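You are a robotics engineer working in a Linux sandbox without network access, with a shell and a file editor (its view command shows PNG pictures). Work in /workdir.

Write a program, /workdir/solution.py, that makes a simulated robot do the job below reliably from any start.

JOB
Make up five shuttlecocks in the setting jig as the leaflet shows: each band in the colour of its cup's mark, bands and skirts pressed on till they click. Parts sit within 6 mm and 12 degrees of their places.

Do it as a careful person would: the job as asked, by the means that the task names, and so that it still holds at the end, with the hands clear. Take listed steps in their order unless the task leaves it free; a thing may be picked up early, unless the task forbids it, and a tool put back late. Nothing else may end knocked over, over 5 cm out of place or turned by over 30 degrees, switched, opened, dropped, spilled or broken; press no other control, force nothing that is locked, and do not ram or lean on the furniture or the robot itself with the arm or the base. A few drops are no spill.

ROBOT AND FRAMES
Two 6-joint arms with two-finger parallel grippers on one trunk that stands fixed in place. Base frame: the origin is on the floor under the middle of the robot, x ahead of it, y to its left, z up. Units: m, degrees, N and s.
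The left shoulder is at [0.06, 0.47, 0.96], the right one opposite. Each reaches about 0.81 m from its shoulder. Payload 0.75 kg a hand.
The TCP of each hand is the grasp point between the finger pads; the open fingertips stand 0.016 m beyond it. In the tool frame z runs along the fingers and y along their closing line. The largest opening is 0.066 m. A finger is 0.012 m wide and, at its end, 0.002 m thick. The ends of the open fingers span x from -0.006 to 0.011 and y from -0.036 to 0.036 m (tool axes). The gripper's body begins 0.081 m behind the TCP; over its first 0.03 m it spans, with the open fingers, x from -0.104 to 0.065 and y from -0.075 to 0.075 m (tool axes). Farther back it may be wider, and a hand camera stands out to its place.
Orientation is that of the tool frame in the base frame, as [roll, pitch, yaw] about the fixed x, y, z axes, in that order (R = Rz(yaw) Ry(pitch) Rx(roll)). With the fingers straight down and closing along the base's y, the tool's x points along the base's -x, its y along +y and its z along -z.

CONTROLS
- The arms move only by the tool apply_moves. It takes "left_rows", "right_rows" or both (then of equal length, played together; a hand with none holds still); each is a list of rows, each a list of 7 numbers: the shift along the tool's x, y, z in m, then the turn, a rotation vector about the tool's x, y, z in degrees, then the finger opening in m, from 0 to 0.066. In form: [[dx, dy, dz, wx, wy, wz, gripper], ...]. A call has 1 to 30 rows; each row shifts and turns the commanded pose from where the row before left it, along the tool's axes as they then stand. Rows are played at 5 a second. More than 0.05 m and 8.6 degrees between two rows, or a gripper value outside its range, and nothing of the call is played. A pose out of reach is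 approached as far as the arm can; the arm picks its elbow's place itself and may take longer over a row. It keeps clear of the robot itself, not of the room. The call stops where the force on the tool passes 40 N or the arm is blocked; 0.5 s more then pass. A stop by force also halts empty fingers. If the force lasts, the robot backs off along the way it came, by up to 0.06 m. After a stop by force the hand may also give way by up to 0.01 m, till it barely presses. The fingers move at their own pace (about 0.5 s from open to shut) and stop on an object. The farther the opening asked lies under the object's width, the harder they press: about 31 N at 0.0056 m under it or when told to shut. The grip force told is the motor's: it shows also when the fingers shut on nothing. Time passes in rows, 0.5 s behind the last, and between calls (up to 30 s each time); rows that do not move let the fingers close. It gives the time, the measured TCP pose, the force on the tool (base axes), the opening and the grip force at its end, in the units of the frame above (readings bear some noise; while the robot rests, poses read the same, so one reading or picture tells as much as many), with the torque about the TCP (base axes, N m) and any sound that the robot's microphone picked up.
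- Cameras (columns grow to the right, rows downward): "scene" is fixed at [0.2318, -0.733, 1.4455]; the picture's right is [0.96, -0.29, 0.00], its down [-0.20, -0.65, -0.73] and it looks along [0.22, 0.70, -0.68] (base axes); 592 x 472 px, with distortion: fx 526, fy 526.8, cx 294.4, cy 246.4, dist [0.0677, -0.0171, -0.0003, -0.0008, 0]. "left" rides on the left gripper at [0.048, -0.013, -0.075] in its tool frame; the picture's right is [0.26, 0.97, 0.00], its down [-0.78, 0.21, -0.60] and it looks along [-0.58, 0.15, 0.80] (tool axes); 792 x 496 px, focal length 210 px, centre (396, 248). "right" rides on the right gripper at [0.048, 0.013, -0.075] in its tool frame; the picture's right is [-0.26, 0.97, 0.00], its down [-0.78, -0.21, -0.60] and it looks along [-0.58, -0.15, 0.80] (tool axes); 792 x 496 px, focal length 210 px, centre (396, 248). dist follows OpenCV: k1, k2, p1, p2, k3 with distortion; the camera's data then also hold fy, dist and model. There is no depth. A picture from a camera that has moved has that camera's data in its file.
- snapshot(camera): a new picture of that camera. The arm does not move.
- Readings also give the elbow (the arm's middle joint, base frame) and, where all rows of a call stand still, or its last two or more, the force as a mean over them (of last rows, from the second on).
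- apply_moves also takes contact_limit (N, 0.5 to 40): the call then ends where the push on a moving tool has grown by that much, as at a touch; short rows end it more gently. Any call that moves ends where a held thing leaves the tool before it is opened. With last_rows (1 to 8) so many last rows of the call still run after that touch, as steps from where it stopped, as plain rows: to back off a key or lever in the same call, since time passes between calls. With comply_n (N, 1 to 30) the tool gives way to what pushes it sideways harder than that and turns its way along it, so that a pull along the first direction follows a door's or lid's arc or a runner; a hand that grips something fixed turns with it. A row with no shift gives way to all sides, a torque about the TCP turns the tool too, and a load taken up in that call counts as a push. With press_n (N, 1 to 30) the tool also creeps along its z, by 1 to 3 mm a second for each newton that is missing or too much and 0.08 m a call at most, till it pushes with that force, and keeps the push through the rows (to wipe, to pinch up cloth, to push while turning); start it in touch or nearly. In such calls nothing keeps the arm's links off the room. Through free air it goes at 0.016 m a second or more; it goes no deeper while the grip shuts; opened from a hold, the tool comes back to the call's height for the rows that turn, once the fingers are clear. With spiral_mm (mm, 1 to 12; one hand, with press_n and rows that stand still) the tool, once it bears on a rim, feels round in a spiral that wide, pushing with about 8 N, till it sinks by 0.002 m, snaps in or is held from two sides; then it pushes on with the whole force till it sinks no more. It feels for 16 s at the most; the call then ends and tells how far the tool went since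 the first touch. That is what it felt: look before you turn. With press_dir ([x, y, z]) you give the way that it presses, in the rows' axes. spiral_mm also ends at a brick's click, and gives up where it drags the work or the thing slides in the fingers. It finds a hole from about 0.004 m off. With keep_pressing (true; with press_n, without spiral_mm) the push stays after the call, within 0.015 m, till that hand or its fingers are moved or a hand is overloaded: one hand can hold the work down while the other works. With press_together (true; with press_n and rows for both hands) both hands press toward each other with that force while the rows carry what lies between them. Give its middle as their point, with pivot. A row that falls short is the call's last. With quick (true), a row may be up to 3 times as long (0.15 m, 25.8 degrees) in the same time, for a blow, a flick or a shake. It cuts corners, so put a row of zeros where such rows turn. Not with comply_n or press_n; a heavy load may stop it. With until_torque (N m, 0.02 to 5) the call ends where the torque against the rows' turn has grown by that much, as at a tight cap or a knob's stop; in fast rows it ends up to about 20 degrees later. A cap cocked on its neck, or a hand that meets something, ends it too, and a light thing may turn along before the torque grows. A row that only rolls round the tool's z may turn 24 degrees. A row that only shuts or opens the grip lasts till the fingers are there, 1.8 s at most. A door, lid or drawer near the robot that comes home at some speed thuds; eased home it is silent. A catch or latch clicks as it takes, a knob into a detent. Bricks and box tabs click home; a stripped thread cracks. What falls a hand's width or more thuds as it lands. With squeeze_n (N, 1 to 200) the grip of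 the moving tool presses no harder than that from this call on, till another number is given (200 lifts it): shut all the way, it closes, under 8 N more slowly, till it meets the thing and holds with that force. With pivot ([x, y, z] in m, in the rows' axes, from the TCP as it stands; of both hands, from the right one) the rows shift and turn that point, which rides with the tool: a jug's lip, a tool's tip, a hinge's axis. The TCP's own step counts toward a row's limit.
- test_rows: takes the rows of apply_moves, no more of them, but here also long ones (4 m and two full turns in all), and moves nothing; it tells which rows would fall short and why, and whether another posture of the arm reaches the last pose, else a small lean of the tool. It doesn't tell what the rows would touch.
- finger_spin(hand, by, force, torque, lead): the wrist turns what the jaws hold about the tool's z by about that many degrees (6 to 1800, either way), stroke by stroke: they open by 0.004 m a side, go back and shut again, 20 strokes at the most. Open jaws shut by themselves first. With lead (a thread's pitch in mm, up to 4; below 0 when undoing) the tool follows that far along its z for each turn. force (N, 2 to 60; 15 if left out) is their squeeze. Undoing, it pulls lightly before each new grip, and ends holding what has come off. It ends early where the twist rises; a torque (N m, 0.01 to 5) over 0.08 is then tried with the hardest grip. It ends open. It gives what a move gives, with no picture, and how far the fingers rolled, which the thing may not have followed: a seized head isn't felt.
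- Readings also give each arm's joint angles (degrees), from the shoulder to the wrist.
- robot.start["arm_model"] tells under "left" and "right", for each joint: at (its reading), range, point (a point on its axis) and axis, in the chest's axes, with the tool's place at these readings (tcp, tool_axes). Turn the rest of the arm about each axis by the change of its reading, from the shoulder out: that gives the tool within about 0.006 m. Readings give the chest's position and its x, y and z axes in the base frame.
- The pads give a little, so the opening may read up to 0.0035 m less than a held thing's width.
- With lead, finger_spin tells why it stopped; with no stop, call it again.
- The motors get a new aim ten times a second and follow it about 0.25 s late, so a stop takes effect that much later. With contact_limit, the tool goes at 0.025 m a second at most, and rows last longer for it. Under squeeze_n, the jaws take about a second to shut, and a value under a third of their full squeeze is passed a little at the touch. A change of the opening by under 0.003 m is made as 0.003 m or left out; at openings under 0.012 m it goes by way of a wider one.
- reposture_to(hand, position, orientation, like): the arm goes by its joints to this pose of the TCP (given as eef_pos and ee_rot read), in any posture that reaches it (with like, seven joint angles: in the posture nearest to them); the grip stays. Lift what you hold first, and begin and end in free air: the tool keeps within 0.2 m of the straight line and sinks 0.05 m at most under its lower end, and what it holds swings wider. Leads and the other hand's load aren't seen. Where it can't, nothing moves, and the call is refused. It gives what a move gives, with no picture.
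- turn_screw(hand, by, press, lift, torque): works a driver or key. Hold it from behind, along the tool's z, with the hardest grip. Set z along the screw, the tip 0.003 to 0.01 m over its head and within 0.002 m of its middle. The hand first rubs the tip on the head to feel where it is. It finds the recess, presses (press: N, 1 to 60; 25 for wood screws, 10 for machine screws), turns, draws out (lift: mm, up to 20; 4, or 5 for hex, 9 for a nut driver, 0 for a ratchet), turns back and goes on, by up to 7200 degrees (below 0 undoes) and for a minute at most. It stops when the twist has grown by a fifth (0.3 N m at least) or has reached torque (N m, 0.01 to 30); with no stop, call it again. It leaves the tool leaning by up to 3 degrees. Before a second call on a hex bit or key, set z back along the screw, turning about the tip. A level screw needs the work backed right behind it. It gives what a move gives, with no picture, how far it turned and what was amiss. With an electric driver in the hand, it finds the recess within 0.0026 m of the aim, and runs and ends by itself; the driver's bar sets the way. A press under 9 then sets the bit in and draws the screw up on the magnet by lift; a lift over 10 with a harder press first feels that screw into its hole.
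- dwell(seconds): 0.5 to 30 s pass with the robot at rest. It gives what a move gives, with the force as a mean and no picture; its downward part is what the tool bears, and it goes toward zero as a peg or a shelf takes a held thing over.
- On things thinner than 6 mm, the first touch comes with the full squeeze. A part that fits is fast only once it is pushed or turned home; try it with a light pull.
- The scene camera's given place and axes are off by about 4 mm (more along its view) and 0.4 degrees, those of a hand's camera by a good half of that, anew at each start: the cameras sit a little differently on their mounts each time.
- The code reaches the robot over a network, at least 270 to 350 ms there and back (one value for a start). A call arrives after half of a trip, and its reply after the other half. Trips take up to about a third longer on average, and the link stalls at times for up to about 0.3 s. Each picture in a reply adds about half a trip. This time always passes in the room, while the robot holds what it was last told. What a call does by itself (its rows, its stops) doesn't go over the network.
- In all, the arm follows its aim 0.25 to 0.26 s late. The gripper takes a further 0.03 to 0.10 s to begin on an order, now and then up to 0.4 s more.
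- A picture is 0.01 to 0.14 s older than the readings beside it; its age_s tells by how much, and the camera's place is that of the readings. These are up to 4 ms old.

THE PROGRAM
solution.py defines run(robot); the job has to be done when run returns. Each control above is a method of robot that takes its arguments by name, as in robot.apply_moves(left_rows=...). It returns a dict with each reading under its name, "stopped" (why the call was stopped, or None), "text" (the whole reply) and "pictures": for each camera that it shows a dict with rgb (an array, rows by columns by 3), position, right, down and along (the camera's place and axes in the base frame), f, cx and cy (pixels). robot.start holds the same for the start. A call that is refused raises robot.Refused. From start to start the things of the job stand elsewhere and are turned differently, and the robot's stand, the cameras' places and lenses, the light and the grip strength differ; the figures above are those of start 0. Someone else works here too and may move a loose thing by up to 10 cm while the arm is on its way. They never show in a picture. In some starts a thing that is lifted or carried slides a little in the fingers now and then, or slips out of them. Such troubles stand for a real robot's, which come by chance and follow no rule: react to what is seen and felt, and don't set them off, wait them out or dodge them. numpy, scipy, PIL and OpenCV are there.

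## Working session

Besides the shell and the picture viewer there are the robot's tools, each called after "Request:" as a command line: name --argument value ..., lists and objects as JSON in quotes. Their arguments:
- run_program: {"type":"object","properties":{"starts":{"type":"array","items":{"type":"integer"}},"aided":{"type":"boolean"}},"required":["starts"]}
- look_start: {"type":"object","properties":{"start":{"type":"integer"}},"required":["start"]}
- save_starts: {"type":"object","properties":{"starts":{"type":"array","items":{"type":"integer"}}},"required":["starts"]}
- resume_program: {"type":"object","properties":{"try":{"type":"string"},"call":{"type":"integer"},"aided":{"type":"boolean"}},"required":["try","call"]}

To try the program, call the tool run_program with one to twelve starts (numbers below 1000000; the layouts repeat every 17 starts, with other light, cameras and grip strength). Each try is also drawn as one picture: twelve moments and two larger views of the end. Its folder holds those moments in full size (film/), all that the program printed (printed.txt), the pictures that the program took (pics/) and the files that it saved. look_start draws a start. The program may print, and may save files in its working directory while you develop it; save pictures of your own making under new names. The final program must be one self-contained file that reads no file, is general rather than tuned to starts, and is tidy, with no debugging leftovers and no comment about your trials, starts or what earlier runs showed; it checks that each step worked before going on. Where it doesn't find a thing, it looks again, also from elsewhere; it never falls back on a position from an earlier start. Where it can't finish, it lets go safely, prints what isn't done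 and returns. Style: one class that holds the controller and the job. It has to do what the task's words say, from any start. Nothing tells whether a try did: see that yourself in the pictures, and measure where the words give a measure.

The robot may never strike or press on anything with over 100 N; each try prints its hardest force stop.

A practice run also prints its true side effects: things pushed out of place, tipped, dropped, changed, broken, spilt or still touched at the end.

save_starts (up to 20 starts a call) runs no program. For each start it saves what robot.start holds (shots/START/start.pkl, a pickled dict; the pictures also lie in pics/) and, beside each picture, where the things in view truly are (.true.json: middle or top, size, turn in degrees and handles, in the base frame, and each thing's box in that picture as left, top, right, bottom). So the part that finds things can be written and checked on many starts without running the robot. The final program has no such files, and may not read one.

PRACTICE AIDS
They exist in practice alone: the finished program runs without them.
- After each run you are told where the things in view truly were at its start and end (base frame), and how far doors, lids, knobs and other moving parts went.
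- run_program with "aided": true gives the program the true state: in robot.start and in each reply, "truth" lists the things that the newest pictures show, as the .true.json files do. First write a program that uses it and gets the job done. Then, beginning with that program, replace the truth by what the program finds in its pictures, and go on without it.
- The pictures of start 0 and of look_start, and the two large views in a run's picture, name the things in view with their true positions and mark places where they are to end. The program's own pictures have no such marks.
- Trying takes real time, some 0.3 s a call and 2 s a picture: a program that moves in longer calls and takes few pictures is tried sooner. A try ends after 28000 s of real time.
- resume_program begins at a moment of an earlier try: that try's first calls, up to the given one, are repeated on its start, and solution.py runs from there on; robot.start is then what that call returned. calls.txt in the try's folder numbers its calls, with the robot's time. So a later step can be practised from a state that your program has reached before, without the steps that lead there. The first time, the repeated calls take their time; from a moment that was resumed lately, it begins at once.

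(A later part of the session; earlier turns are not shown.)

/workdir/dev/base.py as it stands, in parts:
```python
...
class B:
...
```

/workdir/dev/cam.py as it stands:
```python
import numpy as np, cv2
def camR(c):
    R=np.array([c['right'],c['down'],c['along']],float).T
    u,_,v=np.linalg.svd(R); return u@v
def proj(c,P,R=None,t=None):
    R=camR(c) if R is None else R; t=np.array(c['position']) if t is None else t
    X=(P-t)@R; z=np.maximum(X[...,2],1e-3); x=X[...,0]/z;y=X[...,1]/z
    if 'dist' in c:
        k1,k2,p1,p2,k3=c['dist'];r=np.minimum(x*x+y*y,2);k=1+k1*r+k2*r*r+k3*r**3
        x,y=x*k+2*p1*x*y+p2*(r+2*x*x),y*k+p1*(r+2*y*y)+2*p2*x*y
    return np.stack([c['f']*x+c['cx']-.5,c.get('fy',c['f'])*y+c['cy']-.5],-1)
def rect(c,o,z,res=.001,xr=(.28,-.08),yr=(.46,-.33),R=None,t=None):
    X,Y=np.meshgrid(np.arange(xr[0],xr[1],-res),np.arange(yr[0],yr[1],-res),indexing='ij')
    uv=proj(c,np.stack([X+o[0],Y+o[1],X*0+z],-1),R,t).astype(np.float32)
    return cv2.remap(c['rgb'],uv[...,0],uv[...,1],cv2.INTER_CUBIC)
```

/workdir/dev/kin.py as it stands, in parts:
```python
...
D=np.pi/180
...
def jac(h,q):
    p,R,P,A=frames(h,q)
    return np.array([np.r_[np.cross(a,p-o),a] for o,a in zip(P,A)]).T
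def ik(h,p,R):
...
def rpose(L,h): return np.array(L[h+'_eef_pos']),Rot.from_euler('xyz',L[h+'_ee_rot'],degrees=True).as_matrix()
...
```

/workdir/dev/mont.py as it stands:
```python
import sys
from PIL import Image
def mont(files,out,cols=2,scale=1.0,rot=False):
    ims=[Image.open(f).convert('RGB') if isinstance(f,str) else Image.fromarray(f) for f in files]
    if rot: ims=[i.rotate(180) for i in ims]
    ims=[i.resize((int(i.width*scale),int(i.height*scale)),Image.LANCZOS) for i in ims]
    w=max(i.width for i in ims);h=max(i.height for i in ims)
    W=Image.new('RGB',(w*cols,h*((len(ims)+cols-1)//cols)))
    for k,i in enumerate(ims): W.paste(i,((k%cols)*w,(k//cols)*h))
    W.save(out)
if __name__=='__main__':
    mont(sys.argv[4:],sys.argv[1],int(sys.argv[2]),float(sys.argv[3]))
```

View /workdir/pics/a.png

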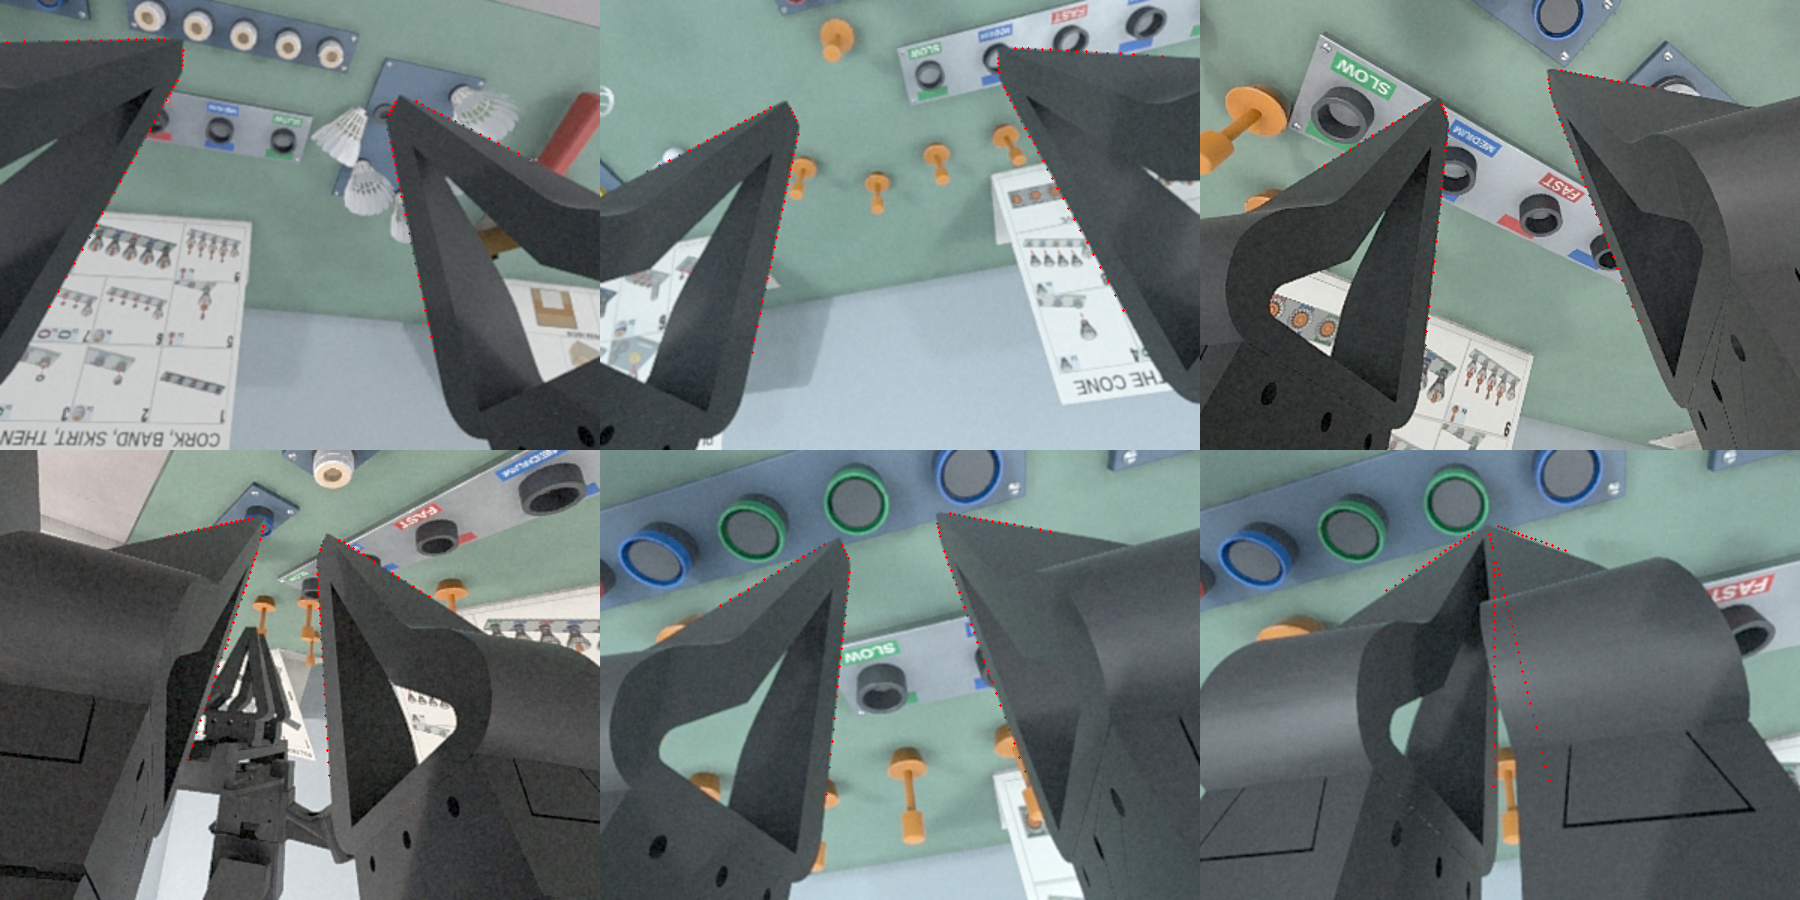

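```bash
cd /workdir/dev
python3 - <<'E'
from reg import *
import pickle,glob
from scipy.optimize import least_squares
m=[]
for f in sorted(glob.glob('/workdir/shots/*/start.pkl')):
    d=pickle.load(open(f,'rb'));h='left';c=d['pictures'][h];p,R=rpose(d,h);m.append(np.r_[R.T@(c['position']-p)*1000,Rot.from_matrix(R.T@camR(c)).as_rotvec()/D,c['f'],c['cx']])
print(np.std(m,0))
rows=[]
for run in('005_start1','006_start1','007_start1','007_start11','007_start3'):
    ok={}
    for l in pickle.load(open(f'/workdir/runs/{run}/log.pkl','rb')):
        if l['kind']!='move':continue
        h=l['hand'];L=l['res'];q=ik(h,*rpose(L,h))
        if L['stopped']: ok.pop(h,None)
        if h in ok: rows.append((run,h,q,q-ik(h,*l['cmd']),np.array(L[h+'_wrist_force']),q-ok[h],l['tag']));ok[h]=q
        if l['tag']=='repost': ok[h]=q
def grav(q):
    a=np.sin(q[1]);b=np.sin(q[1]+q[2]);c=np.sin(q[1]+q[2]+q[4])
    return np.array([[0,0,0],[a,b,c],[0,b,c],[0,0,0],[0,0,c],[0,0,0]])
R_=[r for r in rows if r[2][2]>40*D]
def f(x):
    return np.concatenate([np.linalg.lstsq(jac(h,q)[:3].T,x[:6]*dq-grav(q)@x[6:9],rcond=None)[0]-F for _,h,q,dq,F,*_ in R_])
def f2(x):
    return np.concatenate([np.linalg.solve(jac(h,q).T,x[:6]*dq-grav(q)@x[6:9])[:3]-F for _,h,q,dq,F,*_ in R_])
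for g in(f,f2):
    s=least_squares(g,[43,265,227,10,100,10,1,1,1],loss='soft_l1');print(s.x,np.median(abs(s.fun)))
for run in('007_start1','007_start11','007_start3'):
  for h in('left','right'):
    out=[]
    for j in(1,2,4):
        rr=[r for r in rows if r[0]==run and r[1]==h and abs(r[5][j])>1.0*D and abs(r[5][0])<1*D]
        g=np.array([grav(r[2])[j]@[1,.7,.2] for r in rr]);s=np.sign([r[5][j] for r in rr]);y=np.array([r[3][j] for r in rr])/D
        A=np.c_[g,-s,-s*g];x=np.linalg.solve(A.T@A+.01*np.eye(3),A.T@y);out.append(f'{j}: n{len(rr)} {x} sd {np.std(y-A@x):.2f}')
    print(run,h,*out)
E
```

```text
[0.16 0.16 0.17 0.06 0.07 0.06 0.   0.  ]
[ 39.51 125.42 216.65  60.82 106.64 101.56   0.52   0.95   3.03] 1.8959938327538497
[ 33.88 118.04  77.69   7.83   8.1   -7.83   1.5    0.75  13.16] 1.3799501446054283
007_start1 left 1: n22 [0.77 0.38 0.36] sd 0.30 2: n22 [1.2  0.16 0.51] sd 0.37 4: n29 [-2.56  0.32  0.4 ] sd 0.26
007_start1 right 1: n14 [0.72 0.41 0.28] sd 0.24 2: n15 [ 0.92 -0.05  1.01] sd 0.41 4: n17 [ 0.2   0.52 -2.33] sd 0.25
007_start11 left 1: n20 [0.79 0.31 0.32] sd 0.22 2: n24 [ 1.27  0.7  -0.36] sd 0.68 4: n28 [-4.46  0.29 -0.02] sd 0.39
007_start11 right 1: n13 [0.84 0.03 0.65] sd 0.08 2: n15 [ 0.61  1.54 -2.01] sd 0.23 4: n16 [1.19 0.07 0.85] sd 0.27
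007_start3 left 1: n20 [0.85 0.29 0.39] sd 0.11 2: n22 [0.73 0.39 0.15] sd 0.27 4: n31 [-0.01  0.31 -0.17] sd 0.20
007_start3 right 1: n12 [0.85 0.67 0.11] sd 0.17 2: n13 [ 0.69  0.33 -0.02] sd 0.37 4: n16 [2.17 0.2  0.08] sd 0.29
```

```bash
cd /workdir && ls -la . dev runs && cat dev/kin.py dev/base.py dev/cam.py
```

```text
.:
total 44
drwxr-xr-x  7 agent agent 4096 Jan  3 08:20 .
drwxr-xr-x 22 root  root  4096 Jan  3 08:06 ..
drwxr-xr-x  2 agent agent 4096 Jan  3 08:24 dev
drwxr-xr-x  2 agent agent 4096 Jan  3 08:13 pics
drwxr-xr-x 10 agent agent 4096 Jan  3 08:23 runs
drwxr-xr-x 39 agent agent 4096 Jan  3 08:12 shots
-rw-r--r--  1 agent agent 4995 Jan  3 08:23 solution.py
drwxr-xr-x  3 agent agent 4096 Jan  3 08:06 start0
-rw-r--r--  1 agent agent  811 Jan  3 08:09 tools_truth.py

dev:
total 174744
drwxr-xr-x 2 agent agent     4096 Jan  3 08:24 .
drwxr-xr-x 7 agent agent     4096 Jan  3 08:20 ..
-rw-r--r-- 1 agent agent     1545 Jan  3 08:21 ba.py
-rw-r--r-- 1 agent agent     2630 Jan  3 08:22 ba2.py
-rw-r--r-- 1 agent agent     2802 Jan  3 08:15 base.py
-rw-r--r-- 1 agent agent      856 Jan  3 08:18 cam.py
-rw-r--r-- 1 agent agent     1619 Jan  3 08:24 carve.py
-rw-r--r-- 1 agent agent     1674 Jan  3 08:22 em.py
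-rw-r--r-- 1 agent agent     3238 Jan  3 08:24 fing.py
-rw-r--r-- 1 agent agent     1568 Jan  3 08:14 kin.py
-rw-r--r-- 1 agent agent      613 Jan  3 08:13 mont.py
-rw-r--r-- 1 agent agent      765 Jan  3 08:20 ov.py
-rw-r--r-- 1 agent agent 91781098 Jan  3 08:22 reg.pkl
-rw-r--r-- 1 agent agent     5784 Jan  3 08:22 reg.py
-rw-r--r-- 1 agent agent 87089458 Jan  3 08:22 reg2.pkl
-rw-r--r-- 1 agent agent      395 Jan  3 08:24 z.py

runs:
total 40
drwxr-xr-x 10 agent agent 4096 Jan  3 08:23 .
drwxr-xr-x  7 agent agent 4096 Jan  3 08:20 ..
drwxr-xr-x  3 agent agent 4096 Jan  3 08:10 002_start7
drwxr-xr-x  4 agent agent 4096 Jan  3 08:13 004_start1
drwxr-xr-x  4 agent agent 4096 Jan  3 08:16 005_start1
drwxr-xr-x  4 agent agent 4096 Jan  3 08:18 006_start1
drwxr-xr-x  4 agent agent 4096 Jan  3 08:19 007_start1
drwxr-xr-x  4 agent agent 4096 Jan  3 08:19 007_start11
drwxr-xr-x  4 agent agent 4096 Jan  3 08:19 007_start3
drwxr-xr-x  4 agent agent 4096 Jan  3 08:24 008_start5
import numpy as np
from scipy.spatial.transform import Rotation as Rot
def rx(a): c,s=np.cos(a),np.sin(a); return np.array([[1,0,0],[0,c,-s],[0,s,c]])
def ry(a): c,s=np.cos(a),np.sin(a); return np.array([[c,0,s],[0,1,0],[-s,0,c]])
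def rz(a): c,s=np.cos(a),np.sin(a); return np.array([[c,-s,0],[s,c,0],[0,0,1]])
D=np.pi/180
SH={'left':np.array([.06,.47,.96]),'right':np.array([.06,-.47,.96])}
L1,L2,L3=.30585,.3,.1997
def frames(h,q):
    R1=rz(q[0]);R2=R1@ry(q[1]);e=SH[h]+L1*R2[:,2];R3=R2@ry(q[2]);w=e+L2*R3[:,2]
    R4=R3@rz(q[3]);R5=R4@ry(q[4]);R6=R5@rz(q[5]);p=w+L3*R6[:,2]
    return p,R6,[SH[h],SH[h],e,w,w,w],[R1[:,2],R1[:,1],R1[:,1],R3[:,2],R4[:,1],R5[:,2]]
def fk(h,q): return frames(h,q)[:2]
def jac(h,q):
    p,R,P,A=frames(h,q)
    return np.array([np.r_[np.cross(a,p-o),a] for o,a in zip(P,A)]).T
def ik(h,p,R):
    w=np.array(p)-L3*R[:,2]-SH[h]
    q0=np.arctan2(w[1],w[0]);r=np.hypot(w[0],w[1]);d=np.linalg.norm(w)
    c=(d*d-L1*L1-L2*L2)/(2*L1*L2)
    q2=np.arccos(np.clip(c,-1,1))
    q1=np.arctan2(r,w[2])-np.arctan2(L2*np.sin(q2),L1+L2*np.cos(q2))
    M=(rz(q0)@ry(q1+q2)).T@R
    q4=np.arccos(np.clip(M[2,2],-1,1));q3=np.arctan2(M[1,2],M[0,2])
    if abs(q3)>np.pi/2: q3-=np.sign(q3)*np.pi;q4=-q4
    N=(rz(q3)@ry(q4)).T@M
    return np.array([q0,q1,q2,q3,q4,np.arctan2(N[1,0],N[0,0])])
def rpose(L,h): return np.array(L[h+'_eef_pos']),Rot.from_euler('xyz',L[h+'_ee_rot'],degrees=True).as_matrix()
def rq(L,h):
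    a=np.array(L[h+'_joint angles'])[[0,1,3,4,5,6]]
    s=-1 if h=='left' else 1
    return (a*[s,1,1,s,1,s]+[0,11.227,-11.227,0,0,0])*D
import pickle,time
np.set_printoptions(suppress=True,linewidth=250)
def nat(h,p,tilt=0,roll=0):
    d=np.array(p)-SH[h]
    return rz(np.arctan2(d[1],d[0]))@ry(np.pi-tilt*D)@rz(roll*D)
def origin(robot):
    red=[t for t in robot.start['truth'] if t['name'].startswith('red')][0]['centre']
    return np.array(red)-[0,-.266,0.759]
class B:
    def __init__(s,robot):
        s.r=robot; s.last=robot.start; s.log=[]; s.n=0
        s.cmd={h:s.pose(h) for h in('left','right')}
        s.grip={h:min(.066,s.last[h+'_width']) for h in('left','right')}
    def pose(s,h):
        return np.array(s.last[h+'_eef_pos']),Rot.from_euler('xyz',s.last[h+'_ee_rot'],degrees=True).as_matrix()
    def rows(s,h,p,R,g,step=.03,turn=8,hold=0):
        p0,R0=s.cmd[h]; p=np.array(p,float)
        rv=Rot.from_matrix(R0.T@R).as_rotvec()
        n=max(1,int(np.ceil(max(np.linalg.norm(p-p0)/step,np.degrees(np.linalg.norm(rv))/turn))))
        rows=[];Rc=R0
        for i in range(n):
            rows.append([*(Rc.T@(p-p0)/n),*np.degrees(rv/n),g]); Rc=Rc@Rot.from_rotvec(rv/n).as_matrix()
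        rows+=[[0,0,0,0,0,0,g]]*hold
        return [[float(v) for v in r] for r in rows]
    def go(s,h,p=None,R=None,g=None,step=.03,hold=0,tag='',**kw):
        p=s.cmd[h][0] if p is None else np.array(p,float)
        R=s.cmd[h][1] if R is None else R
        g=s.grip[h] if g is None else g
        rows=s.rows(h,p,R,g,step,hold=hold)
        t=time.time()
        for i in range(0,len(rows),30):
            s.last=s.r.apply_moves(**{h+'_rows':rows[i:i+30]},**kw)
        s.cmd[h]=(p,R); s.grip[h]=g
        s.show(h,tag)
        return s.last
    def show(s,h,tag=''):
        p,R=s.cmd[h]; q,Q=s.pose(h); L=s.last
        print(tag,h[0],'t=%.1f'%L['clock'],'dq',((ik(h,q,Q)-ik(h,p,R))/D).round(2),'pos',(q*1000).round(1),'err',((q-p)*1000).round(1),'F',L[h+'_wrist_force'],'w',L[h+'_width'],L[h+'_grasp_force'],L['stopped'],[l for l in L['text'].split('\n') if not l.startswith(('left_','right_','clock','chest','left joints allow','right joints allow'))])
        s.log.append(dict(kind='move',hand=h,tag=tag,cmd=(p,R),res={k:v for k,v in L.items() if k!='pictures'}))
    def snap(s,c,tag=''):
        r=s.r.snapshot(camera=c)
        s.log.append(dict(kind='snap',cam=c,tag=tag,res=r,last={k:v for k,v in s.last.items() if k!='pictures'}))
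        return r
    def save(s):
        pickle.dump(s.log,open('log.pkl','wb'))
    def gn(s,h,p,tilt=0,roll=0,**kw):
        R=nat(h,p,tilt,roll)
        assert np.linalg.norm(np.array(p)-L3*R[:,2]-SH[h])<.603,(p,tilt)
        return s.go(h,p,R,**kw)
    def rep(s,h,p,R):
        s.last=s.r.reposture_to(hand=h,position=[float(v) for v in p],orientation=[float(v) for v in Rot.from_matrix(R).as_euler('xyz',degrees=True)])
        s.cmd[h]=(np.array(p),R); s.show(h,'repost')
import numpy as np, cv2
def camR(c):
    R=np.array([c['right'],c['down'],c['along']],float).T
    u,_,v=np.linalg.svd(R); return u@v
def proj(c,P,R=None,t=None):
    R=camR(c) if R is None else R; t=np.array(c['position']) if t is None else t
    X=(P-t)@R; z=np.maximum(X[...,2],1e-3); x=X[...,0]/z;y=X[...,1]/z
    if 'dist' in c:
        k1,k2,p1,p2,k3=c['dist'];r=np.minimum(x*x+y*y,2);k=1+k1*r+k2*r*r+k3*r**3
        x,y=x*k+2*p1*x*y+p2*(r+2*x*x),y*k+p1*(r+2*y*y)+2*p2*x*y
    return np.stack([c['f']*x+c['cx']-.5,c.get('fy',c['f'])*y+c['cy']-.5],-1)
def rect(c,o,z,res=.001,xr=(.28,-.08),yr=(.46,-.33),R=None,t=None):
    X,Y=np.meshgrid(np.arange(xr[0],xr[1],-res),np.arange(yr[0],yr[1],-res),indexing='ij')
    uv=proj(c,np.stack([X+o[0],Y+o[1],X*0+z],-1),R,t).astype(np.float32)
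    return cv2.remap(c['rgb'],uv[...,0],uv[...,1],cv2.INTER_CUBIC)
```

```bash
cd /workdir && cat dev/reg.py dev/em.py dev/fing.py
```

```text
import sys; sys.path.insert(0,'/workdir/dev')
from cam import *; from kin import *
np.set_printoptions(suppress=True,linewidth=250,precision=2)
G=dict(jx=130,jy=20,ja=39.9,jb=199.9,jz=746.1,ca=24,cb=125,cz=744,ba=24,bb=125,bz=744,sx=110,sy=350,sa=114,sb=66,sz=744,mx=29,ma=6.9,mb=19.9,pitch=84,mz=746.9)
def station(G):
    rs=[(G['jx'],G['jy'],G['ja'],G['jb'],G['jz'],'grey','table',10,50),(0,120,G['ca'],G['cb'],G['cz'],'tray','table',6,32),(0,-170,G['ba'],G['bb'],G['bz'],'tray','table',6,32),(G['sx'],G['sy'],G['sa'],G['sb'],G['sz'],'tray','table',28,16)]
    for k in range(-2,3):
        for s in(-1,1): rs.append((G['jx']+s*G['mx'],G['jy']+k*G['pitch'],G['ma'],G['mb'],G['mz'],'mark','grey',4,8))
    P,N,I,O,W=[],[],[],[],[]
    for x,y,a,b,z,i,o,na,nb in rs:
        for n in((1,0),(-1,0),(0,1),(0,-1)):
            m=nb if n[0] else na
            for t in (np.arange(m)+.7)/(m+.4)*2-1:
                P.append([x+a*(n[0] or t),y+b*(n[1] or t),z]);N.append([*n,0]);I.append(CL.index(i));O.append(CL.index(o));W.append(a if n[0] else b)
    return np.array(P)/1000,np.array(N,float),np.array(I),np.array(O),np.array(W)/1000
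CL=['table','tray','grey','mark']
def prep(c,o):
    im=cv2.GaussianBlur(c['rgb'].astype(np.float32),(0,0),.8)
    lg=np.log(im+4);f1=lg[...,1]-lg[...,0];f2=lg[...,2]-lg[...,1]
    m=(f1-f2>.25)&(f1>0)&(f2<.1)&(im[...,1]>45)
    t1,t2=np.median(f1[m]),np.median(f2[m]);v=np.median(im[...,1][m])
    f1=f1-t1;f2=f2-t2;V=im.max(2)/v
    lit=np.clip((V-.25)/.15,0,1)
    def near(a,b,r): return np.clip(2-2*np.hypot(f1-a,f2-b)/r,0,1)*lit
    M=np.stack([near(0,0,.2),near(0,.5,.35),near(-.29,.24,.22),np.maximum(np.maximum(near(-1.6,.25,.9),near(.45,.9,.65)),near(.7,-.4,.65))],-1)
    return im,M.astype(np.float32),(t1,t2,v,f1,f2)
def samp(im,uv):
    return cv2.remap(im,uv[...,0].astype(np.float32),uv[...,1].astype(np.float32),cv2.INTER_LINEAR,borderMode=cv2.BORDER_CONSTANT)
def moved(R,t,piv,d):
    Q=Rot.from_rotvec(d[3:]).as_matrix(); return Q@R,piv+d[:3]+Q@(t-piv)
def lin(c,R,t,piv,S,o,margin):
    P,N,I,O,W=S;P=P+o
    face=(((t-P)*N).sum(1)>0)&(O==0)
    P[face,2]=np.where(I[face]==2,.7446,.7403)
    X=(P-t)@R;uv=proj(c,P,R,t);H,Wd=c['rgb'].shape[:2]
    ok=(X[:,2]>.02)&(uv[:,0]>margin)&(uv[:,0]<Wd-margin)&(uv[:,1]>margin)&(uv[:,1]<H-margin)
    idx=np.where(ok)[0];P,N,uv=P[ok],N[ok],uv[ok]
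    T=proj(c,P+np.cross(N,[0,0,1e-4]),R,t)-uv;n=T[:,::-1]*[1,-1];n/=np.linalg.norm(n,axis=1)[:,None]
    k=((proj(c,P+N*1e-4,R,t)-uv)*n).sum(1)/1e-4;n*=np.sign(k)[:,None]
    J=np.stack([(proj(c,P,*moved(R,t,piv,e*1e-5))-uv)/1e-5 for e in np.eye(6)],-1)
    return idx,face[ok],P,uv,n,J,abs(k)*W[ok]
def register(c,piv,o,S,sig,rng):
    im,M,info=prep(c,o);R0,t0=camR(c),np.array(c['position']);H,Wd=im.shape[:2]
    d=np.zeros(6);C=np.diag(sig**2);Mp=np.pad(M,((1,1),(1,1),(0,0)))
    for tol in(10,7,5,4,3):
        idx,face,P,uv,n,J,w=lin(c,*moved(R0,t0,piv,d),piv+d[:3],S,o,-20)
        k=w>2;idx,uv,n,J,w=idx[k],uv[k],n[k],J[k],w[k]
        Dl=rng.multivariate_normal(np.zeros(6),C,2500 if tol==10 else 800);Dl[0]=0
        F=np.einsum('nij,kj->kni',J,Dl)+uv
        def look(U,cl): return Mp[np.clip((U[...,1]+1.5).astype(int),0,H+1),np.clip((U[...,0]+1.5).astype(int),0,Wd+1),cl]
        off=np.minimum(tol,w)[:,None]*n
        sc=(look(F-off,S[2][idx])*look(F+off,S[3][idx])).sum(1)-.5*(((Dl+d)/sig)**2).sum(1)
        top=np.argsort(-sc)[:25];E=Dl[top]-Dl[top[0]]
        C=E.T@E/25+np.diag(sig**2)*.003;d=d+Dl[top[0]]
    for L in(5,3,2,2):
        idx,face,P,uv,n,J,w=lin(c,*moved(R0,t0,piv,d),piv+d[:3],S,o,10)
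        s=np.arange(-L-4,L+4.1,.5);U=uv[:,None]+s[None,:,None]*n[:,None];tn=n[:,None,::-1]*[1.5,-1.5]
        pr=(samp(im,U)+samp(im,U+tn)+samp(im,U-tn))/3;m=samp(M,U);r=np.arange(len(idx))
        mi=m[r,:,S[2][idx]];mo=m[r,:,S[3][idx]]
        j=np.arange(8,len(s)-8)
        val=mi[:,j-5]*mo[:,j+5]
        b=(val*(j)).sum(1)/np.maximum(val.sum(1),1e-6);b=np.clip(np.round(b).astype(int),8,len(s)-9)
        ci=pr[r,b-5];co=pr[r,b+5]
        a=np.where(face[:,None],co,ci);z=np.where(face[:,None],ci,co)
        wv=a-z*((a*z).sum(1)/((z*z).sum(1)+1e-6))[:,None]
        f=(pr*wv[:,None]).sum(2)*np.where(face,1,-1)[:,None]
        g=np.zeros_like(f);g[:,2:-2]=f[:,4:]-f[:,:-4]
        g2=np.where(abs(np.arange(len(s))-b[:,None])<=3,g,-1e9);b=g2.argmax(1)
        gm,g0,gp=g[r,b-1],g[r,b],g[r,b+1]
        e=s[b]+.25*(gm-gp)/np.minimum(gm-2*g0+gp,-1e-6)
        ok=(mi[r,b-5]*mo[r,b+5]>.4)&(g0>=gm)&(g0>=gp)&(w>3)
        A=np.einsum('ni,nij->nj',n,J)[ok];e=e[ok];x=np.zeros(6)
        for it in range(6):
            wt=1/(1+((e-A@x)/(.4 if it>1 else L/2))**2)
            Hs=A.T@(A*wt[:,None])/.7**2+np.diag(sig**-2.)
            x=np.linalg.solve(Hs,A.T@(wt*e)/.7**2-d/sig**2)
        d=d+x
    res=e-A@x
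    return dict(d=d,pose=moved(R0,t0,piv,d),idx=idx[ok],face=face[ok],pt=uv[ok]+n[ok]*e[:,None],n=n[ok],res=res,cov=np.linalg.inv(Hs),info=info[:3],nvis=int((w>3).sum()))
if __name__=='__main__':
    import pickle,time
    out=[];S=station(G);rng=np.random.default_rng(0)
    for run,o in(('007_start1',(.335,-.05,0)),('007_start11',(.385,0,0)),('007_start3',(.435,.05,0))):
        for l in pickle.load(open(f'/workdir/runs/{run}/log.pkl','rb')):
            if l['kind']!='snap':continue
            h=l['cam'];c=l['res']['pictures'][h];p,R=rpose(l['last'],h);t=time.time()
            r=register(c,p,np.array(o),S,np.r_[[.006]*3,[3*D]*3],rng);r.update(c=c,o=np.array(o),h=h,last=l['last'],run=run);out.append(r)
            Z=rz(ik(h,p,R)[0])
            print(run[9:],h[0],(ik(h,p,R)/D).round(0)[[0,1,2,4]],'d',(Z.T@r['d'][:3]*1000).round(1),(Z.T@r['d'][3:]/D).round(1),len(r['res']),r['nvis'],'%.2f'%np.median(abs(r['res'])),np.round(r['info'],2))
    pickle.dump(out,open('/workdir/dev/reg.pkl','wb'))
from reg import *
import pickle,itertools
out=pickle.load(open('/workdir/dev/reg.pkl','rb'))
def feats(h,q,mode):
    p,R,P,A=frames(h,q);J=jac(h,q)
    F=[J[:,i] for i in range(6)]
    F+=[np.r_[R[:,i],0,0,0]*.1 for i in range(3)]
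    if 't' in mode:F+=[np.r_[0,0,0,R[:,i]] for i in range(2)]
    if 'b' in mode:F+=[np.r_[np.eye(3)[i]*.1,0,0,0] for i in range(3)]+[np.r_[np.cross(np.eye(3)[i],p-SH[h]),np.eye(3)[i]] for i in range(2)]
    if 'w' in mode:F+=[np.r_[np.eye(3)[i]*.1,0,0,0] for i in range(3)]+[np.r_[0,0,0,np.eye(3)[i]] for i in range(3)]
    if 'g' in mode:
        ms=[(.8,(P[1]+P[2])/2,1),(1.2,(P[2]+P[3])/2,2),(1.,P[3]+.1*R[:,2],5)]
        for j in (1,2,4):
            tau=sum(m*np.cross(c-P[j],[0,0,-9.8])@A[j] for m,c,k in ms if k>=j);F.append(J[:,j]*tau)
    return np.array(F).T
for key,g in itertools.groupby(out,lambda r:(r['run'],r['h'])):
    g=[r for r in g if len(r['res'])>90];h=key[1]
    Q=[ik(h,*rpose(r['last'],h)) for r in g];Y=np.array([r['d'] for r in g])
    for mode in ('','g','t','tg','w','wg','bg','tgb'):
        F=np.array([feats(h,q,mode) for q in Q]);W=np.array([np.linalg.inv(np.linalg.cholesky(r['cov']+np.diag([.0005]*3+[.2*D]*3)**2)) for r in g])
        A=(W@F).reshape(-1,F.shape[2]);b=(W@Y[...,None]).ravel();w=np.ones(len(b))
        for it in range(8):
            x=np.linalg.solve(A.T@(A*w[:,None])+np.eye(A.shape[1])*100,A.T@(w*b));w=1/(1+((b-A@x)/2)**2)
        e=Y-F@x
        print(key[0][9:],h[0],mode.ljust(3),np.median(abs(e),0)*1.48*([1000]*3+[1/D]*3),(x/D).round(1))
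    print('  sd',np.median([np.sqrt(np.diag(r['cov'])) for r in g],0)*([1000]*3+[1/D]*3), np.median([np.median(abs(r['res'])) for r in g]))
from reg import *
from mont import mont
import pickle,glob
from scipy.optimize import least_squares
imgs=[];gi=0;mounts={}
for f in sorted(glob.glob('/workdir/shots/*/start.pkl')):
    d=pickle.load(open(f,'rb'))
    for h in('left','right'):
        c=d['pictures'][h];p,R=rpose(d,h);mounts.setdefault(h,[]).append((R.T@camR(c),R.T@(c['position']-p)));imgs.append(dict(c=c,h=h,w=.066,g=gi));gi+=1
for h in mounts: mounts[h]=(Rot.from_matrix([m[0] for m in mounts[h]]).mean().as_matrix(),np.mean([m[1] for m in mounts[h]],0));print(mounts[h][0].round(4).tolist(),mounts[h][1]*1000)
for l in pickle.load(open('/workdir/runs/008_start5/log.pkl','rb')):
    if l['kind']=='snap' and l['tag']=='own':h=l['cam'];imgs.append(dict(c=l['res']['pictures'][h],h=h,w=l['last'][h+'_width'],g=gi+(h=='left')))
gi+=2
for l in pickle.load(open('/workdir/runs/004_start1/log.pkl','rb')):
    if l['kind']=='snap' and l['tag']=='band':h=l['cam'];imgs.append(dict(c=l['res']['pictures'][h],h=h,w=l['last'][h+'_width'],g=gi))
gi+=1
V0=np.array([[-2.5,0,16],[-27,5.5,-50],[7.5,0,16],[7.5,2,16],[17,21,-25]]);V=V0.copy();SEG=[(0,1,.05,.9,24),(0,2,.25,.75,4),(3,4,.1,.9,16)]
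M=np.zeros((gi,6))
def pts(V,w):
    P,T=[],[]
    for s in(1,-1):
        U=(V+[0,w*500,0])*[1,s,1]/1000
        for a,b,u0,u1,n in SEG:
            for u in np.linspace(u0,u1,n):P.append(U[a]+u*(U[b]-U[a]));T.append((U[b]-U[a])*s*(1 if b==1 else -1))
    return np.array(P),np.array(T)
def pose(i,m): R,t=mounts[i['h']];return Rot.from_rotvec(m[3:]*D).as_matrix()@R,t+m[:3]/1000
for L in(14,8,4,3,3):
    for i in imgs:
        P,T=pts(V,i['w']);uv=proj(i['c'],P,*pose(i,M[i['g']]));t=proj(i['c'],P+T*.01,*pose(i,M[i['g']]))-uv;n=t[:,::-1]*[-1,1];n/=np.linalg.norm(n,axis=1)[:,None]
        br=cv2.GaussianBlur(i['c']['rgb'].mean(2).astype(np.float32),(0,0),.7);s=np.arange(-L-2,L+2.1,.25);f=samp(br,uv[:,None]+s[None,:,None]*n[:,None])
        g=(f[:,12:-4]-f[:,4:-12])*(f[:,:-16]<60);b=g.argmax(1);i['ok']=g.max(1)>12;i['pt']=uv+n*s[b+8][:,None];i['n']=n
    def res(i,V,m): return (((proj(i['c'],pts(V,i['w'])[0],*pose(i,m))-i['pt'])*i['n']).sum(1))[i['ok']]
    for it in range(3):
        n=15+6*gi;sg=np.r_[[1.]*15,np.tile([2,2,2,.25,.25,.25],gi)];sg[[2,8,11]]=.2;H=np.diag(sg**-2.);g=np.r_[(V-V0).ravel(),M.ravel()]/sg**2;al=[]
        for i in imgs:
            m=M[i['g']];e=res(i,V,m);w=4/(1+(e/(L/8))**2);al+=list(e)
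            J=np.array([(res(i,V+v.reshape(5,3)*.01,m)-e)/.01 for v in np.eye(15)]+[(res(i,V,m+v*.01)-e)/.01 for v in np.eye(6)]).T
            ix=np.r_[0:15,15+6*i['g']+np.arange(6)];H[np.ix_(ix,ix)]+=J.T@(J*w[:,None]);g[ix]+=J.T@(w*e)
        x=-np.linalg.solve(H,g);V=V+x[:15].reshape(5,3);M+=x[15:].reshape(-1,6)
    print(L,np.median(np.abs(al)),V.round(2).tolist(),M.mean(0),M.std(0))
print(M[-3:],[(i['w'],round(float(np.median(res(i,V,M[i['g']]))),2)) for i in imgs[-14:]])
ims=[]
for i in (imgs[0],imgs[3],imgs[-10],imgs[-7],imgs[-2],imgs[-1]):
    im=cv2.resize((255*(i['c']['rgb'][150:450,200:600]/255)**.6).astype(np.uint8),None,fx=1.5,fy=1.5)
    for u in proj(i['c'],pts(V,i['w'])[0],*pose(i,M[i['g']])):cv2.circle(im,tuple(int(round(v)) for v in (u-[200,150]+.5)*1.5-.5),1,(255,0,0),-1)
    ims.append(im)
mont(ims,'/workdir/pics/a.png',3)
```

View /workdir/start0/pics/000_scene.png

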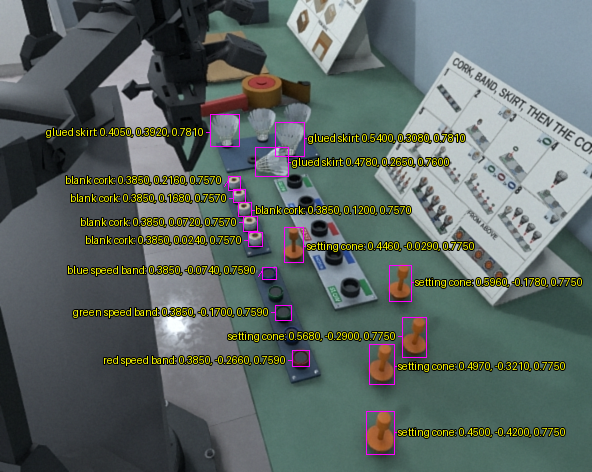

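```bash
cd /workdir && cat dev/mont.py; ls runs/004_start1/pics runs/007_start1/pics runs/008_start5/pics | head -150; python -c "
import pickle
for l in pickle.load(open('runs/004_start1/log.pkl','rb')):
    if l['kind']=='snap': print(l['cam'],l['tag'])
"
```

```text
import sys
from PIL import Image
def mont(files,out,cols=2,scale=1.0,rot=False):
    ims=[Image.open(f).convert('RGB') if isinstance(f,str) else Image.fromarray(f) for f in files]
    if rot: ims=[i.rotate(180) for i in ims]
    ims=[i.resize((int(i.width*scale),int(i.height*scale)),Image.LANCZOS) for i in ims]
    w=max(i.width for i in ims);h=max(i.height for i in ims)
    W=Image.new('RGB',(w*cols,h*((len(ims)+cols-1)//cols)))
    for k,i in enumerate(ims): W.paste(i,((k%cols)*w,(k//cols)*h))
    W.save(out)
if __name__=='__main__':
    mont(sys.argv[4:],sys.argv[1],int(sys.argv[2]),float(sys.argv[3]))
runs/004_start1/pics:
000_left.json
000_left.png
000_right.json
000_right.png
000_scene.json
000_scene.png
002_right.json
002_right.png
004_left.json
004_left.png
007_left.json
007_left.png
008_scene.json
008_scene.png
010_left.json
010_left.png
012_left.json
012_left.png
015_left.json
015_left.png
016_scene.json
016_scene.png
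065_left.json
065_left.png
067_left.json
067_left.png
071_right.json
071_right.png
073_right.json
073_right.png
074_scene.json
074_scene.png
076_right.json
076_right.png
078_right.json
078_right.png
079_scene.json
079_scene.png

runs/007_start1/pics:
000_left.json
000_left.png
000_right.json
000_right.png
000_scene.json
000_scene.png
006_left.json
006_left.png
011_left.json
011_left.png
016_left.json
016_left.png
021_left.json
021_left.png
026_left.json
026_left.png
030_left.json
030_left.png
035_left.json
035_left.png
040_left.json
040_left.png
045_left.json
045_left.png
050_left.json
050_left.png
055_left.json
055_left.png
059_left.json
059_left.png
064_left.json
064_left.png
069_left.json
069_left.png
074_left.json
074_left.png
079_left.json
079_left.png
085_right.json
085_right.png
090_right.json
090_right.png
095_right.json
095_right.png
100_right.json
100_right.png
105_right.json
105_right.png
110_right.json
110_right.png
114_right.json
114_right.png
119_right.json
119_right.png
124_right.json
124_right.png
128_right.json
128_right.png

runs/008_start5/pics:
000_left.json
000_left.png
000_right.json
000_right.png
000_scene.json
000_scene.png
007_right.json
007_right.png
010_left.json
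010_left.png
012_right.json
012_right.png
014_left.json
014_left.png
017_right.json
017_right.png
019_left.json
019_left.png
021_right.json
021_right.png
024_left.json
024_left.png
026_right.json
026_right.png
028_left.json
028_left.png
034_right.json
034_right.png
035_left.json
035_left.png
037_right.json
037_right.png
038_left.json
038_left.png
041_right.json
041_right.png
042_left.json
042_left.png
044_right.json
044_right.png
045_left.json
045_left.png
048_right.json
048_right.png
049_left.json
049_left.png
051_right.json
051_right.png
052_left.json
right a
left leaf
left leaf
scene 
left jig
left jig
left cork
scene 
left skirt
left skirt
right band
right band
scene 
right band
right band
scene 
```

View /workdir/start0/pics/000_left.png

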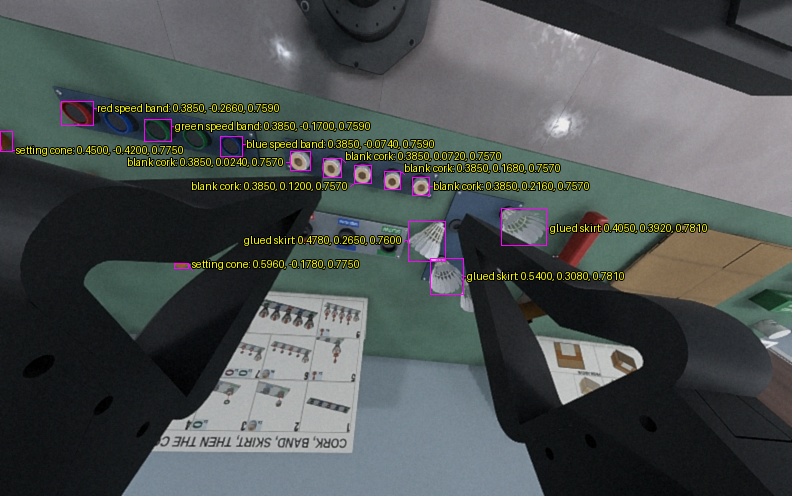

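```bash
cd /workdir && python - <<'E'
import sys; sys.path.insert(0,'dev')
from mont import mont
import numpy as np, cv2
from PIL import Image
ims=[]
for n in ('012_left','015_left','067_left','078_right'):
    a=np.array(Image.open(f'runs/004_start1/pics/{n}.png').convert('RGB'))
    a=(255*(a/255)**.7).astype(np.uint8)[20:330,170:630]
    ims.append(a)
mont(ims,'pics/a.png',2,1.7,True)
E
```

```text
(no output)
```

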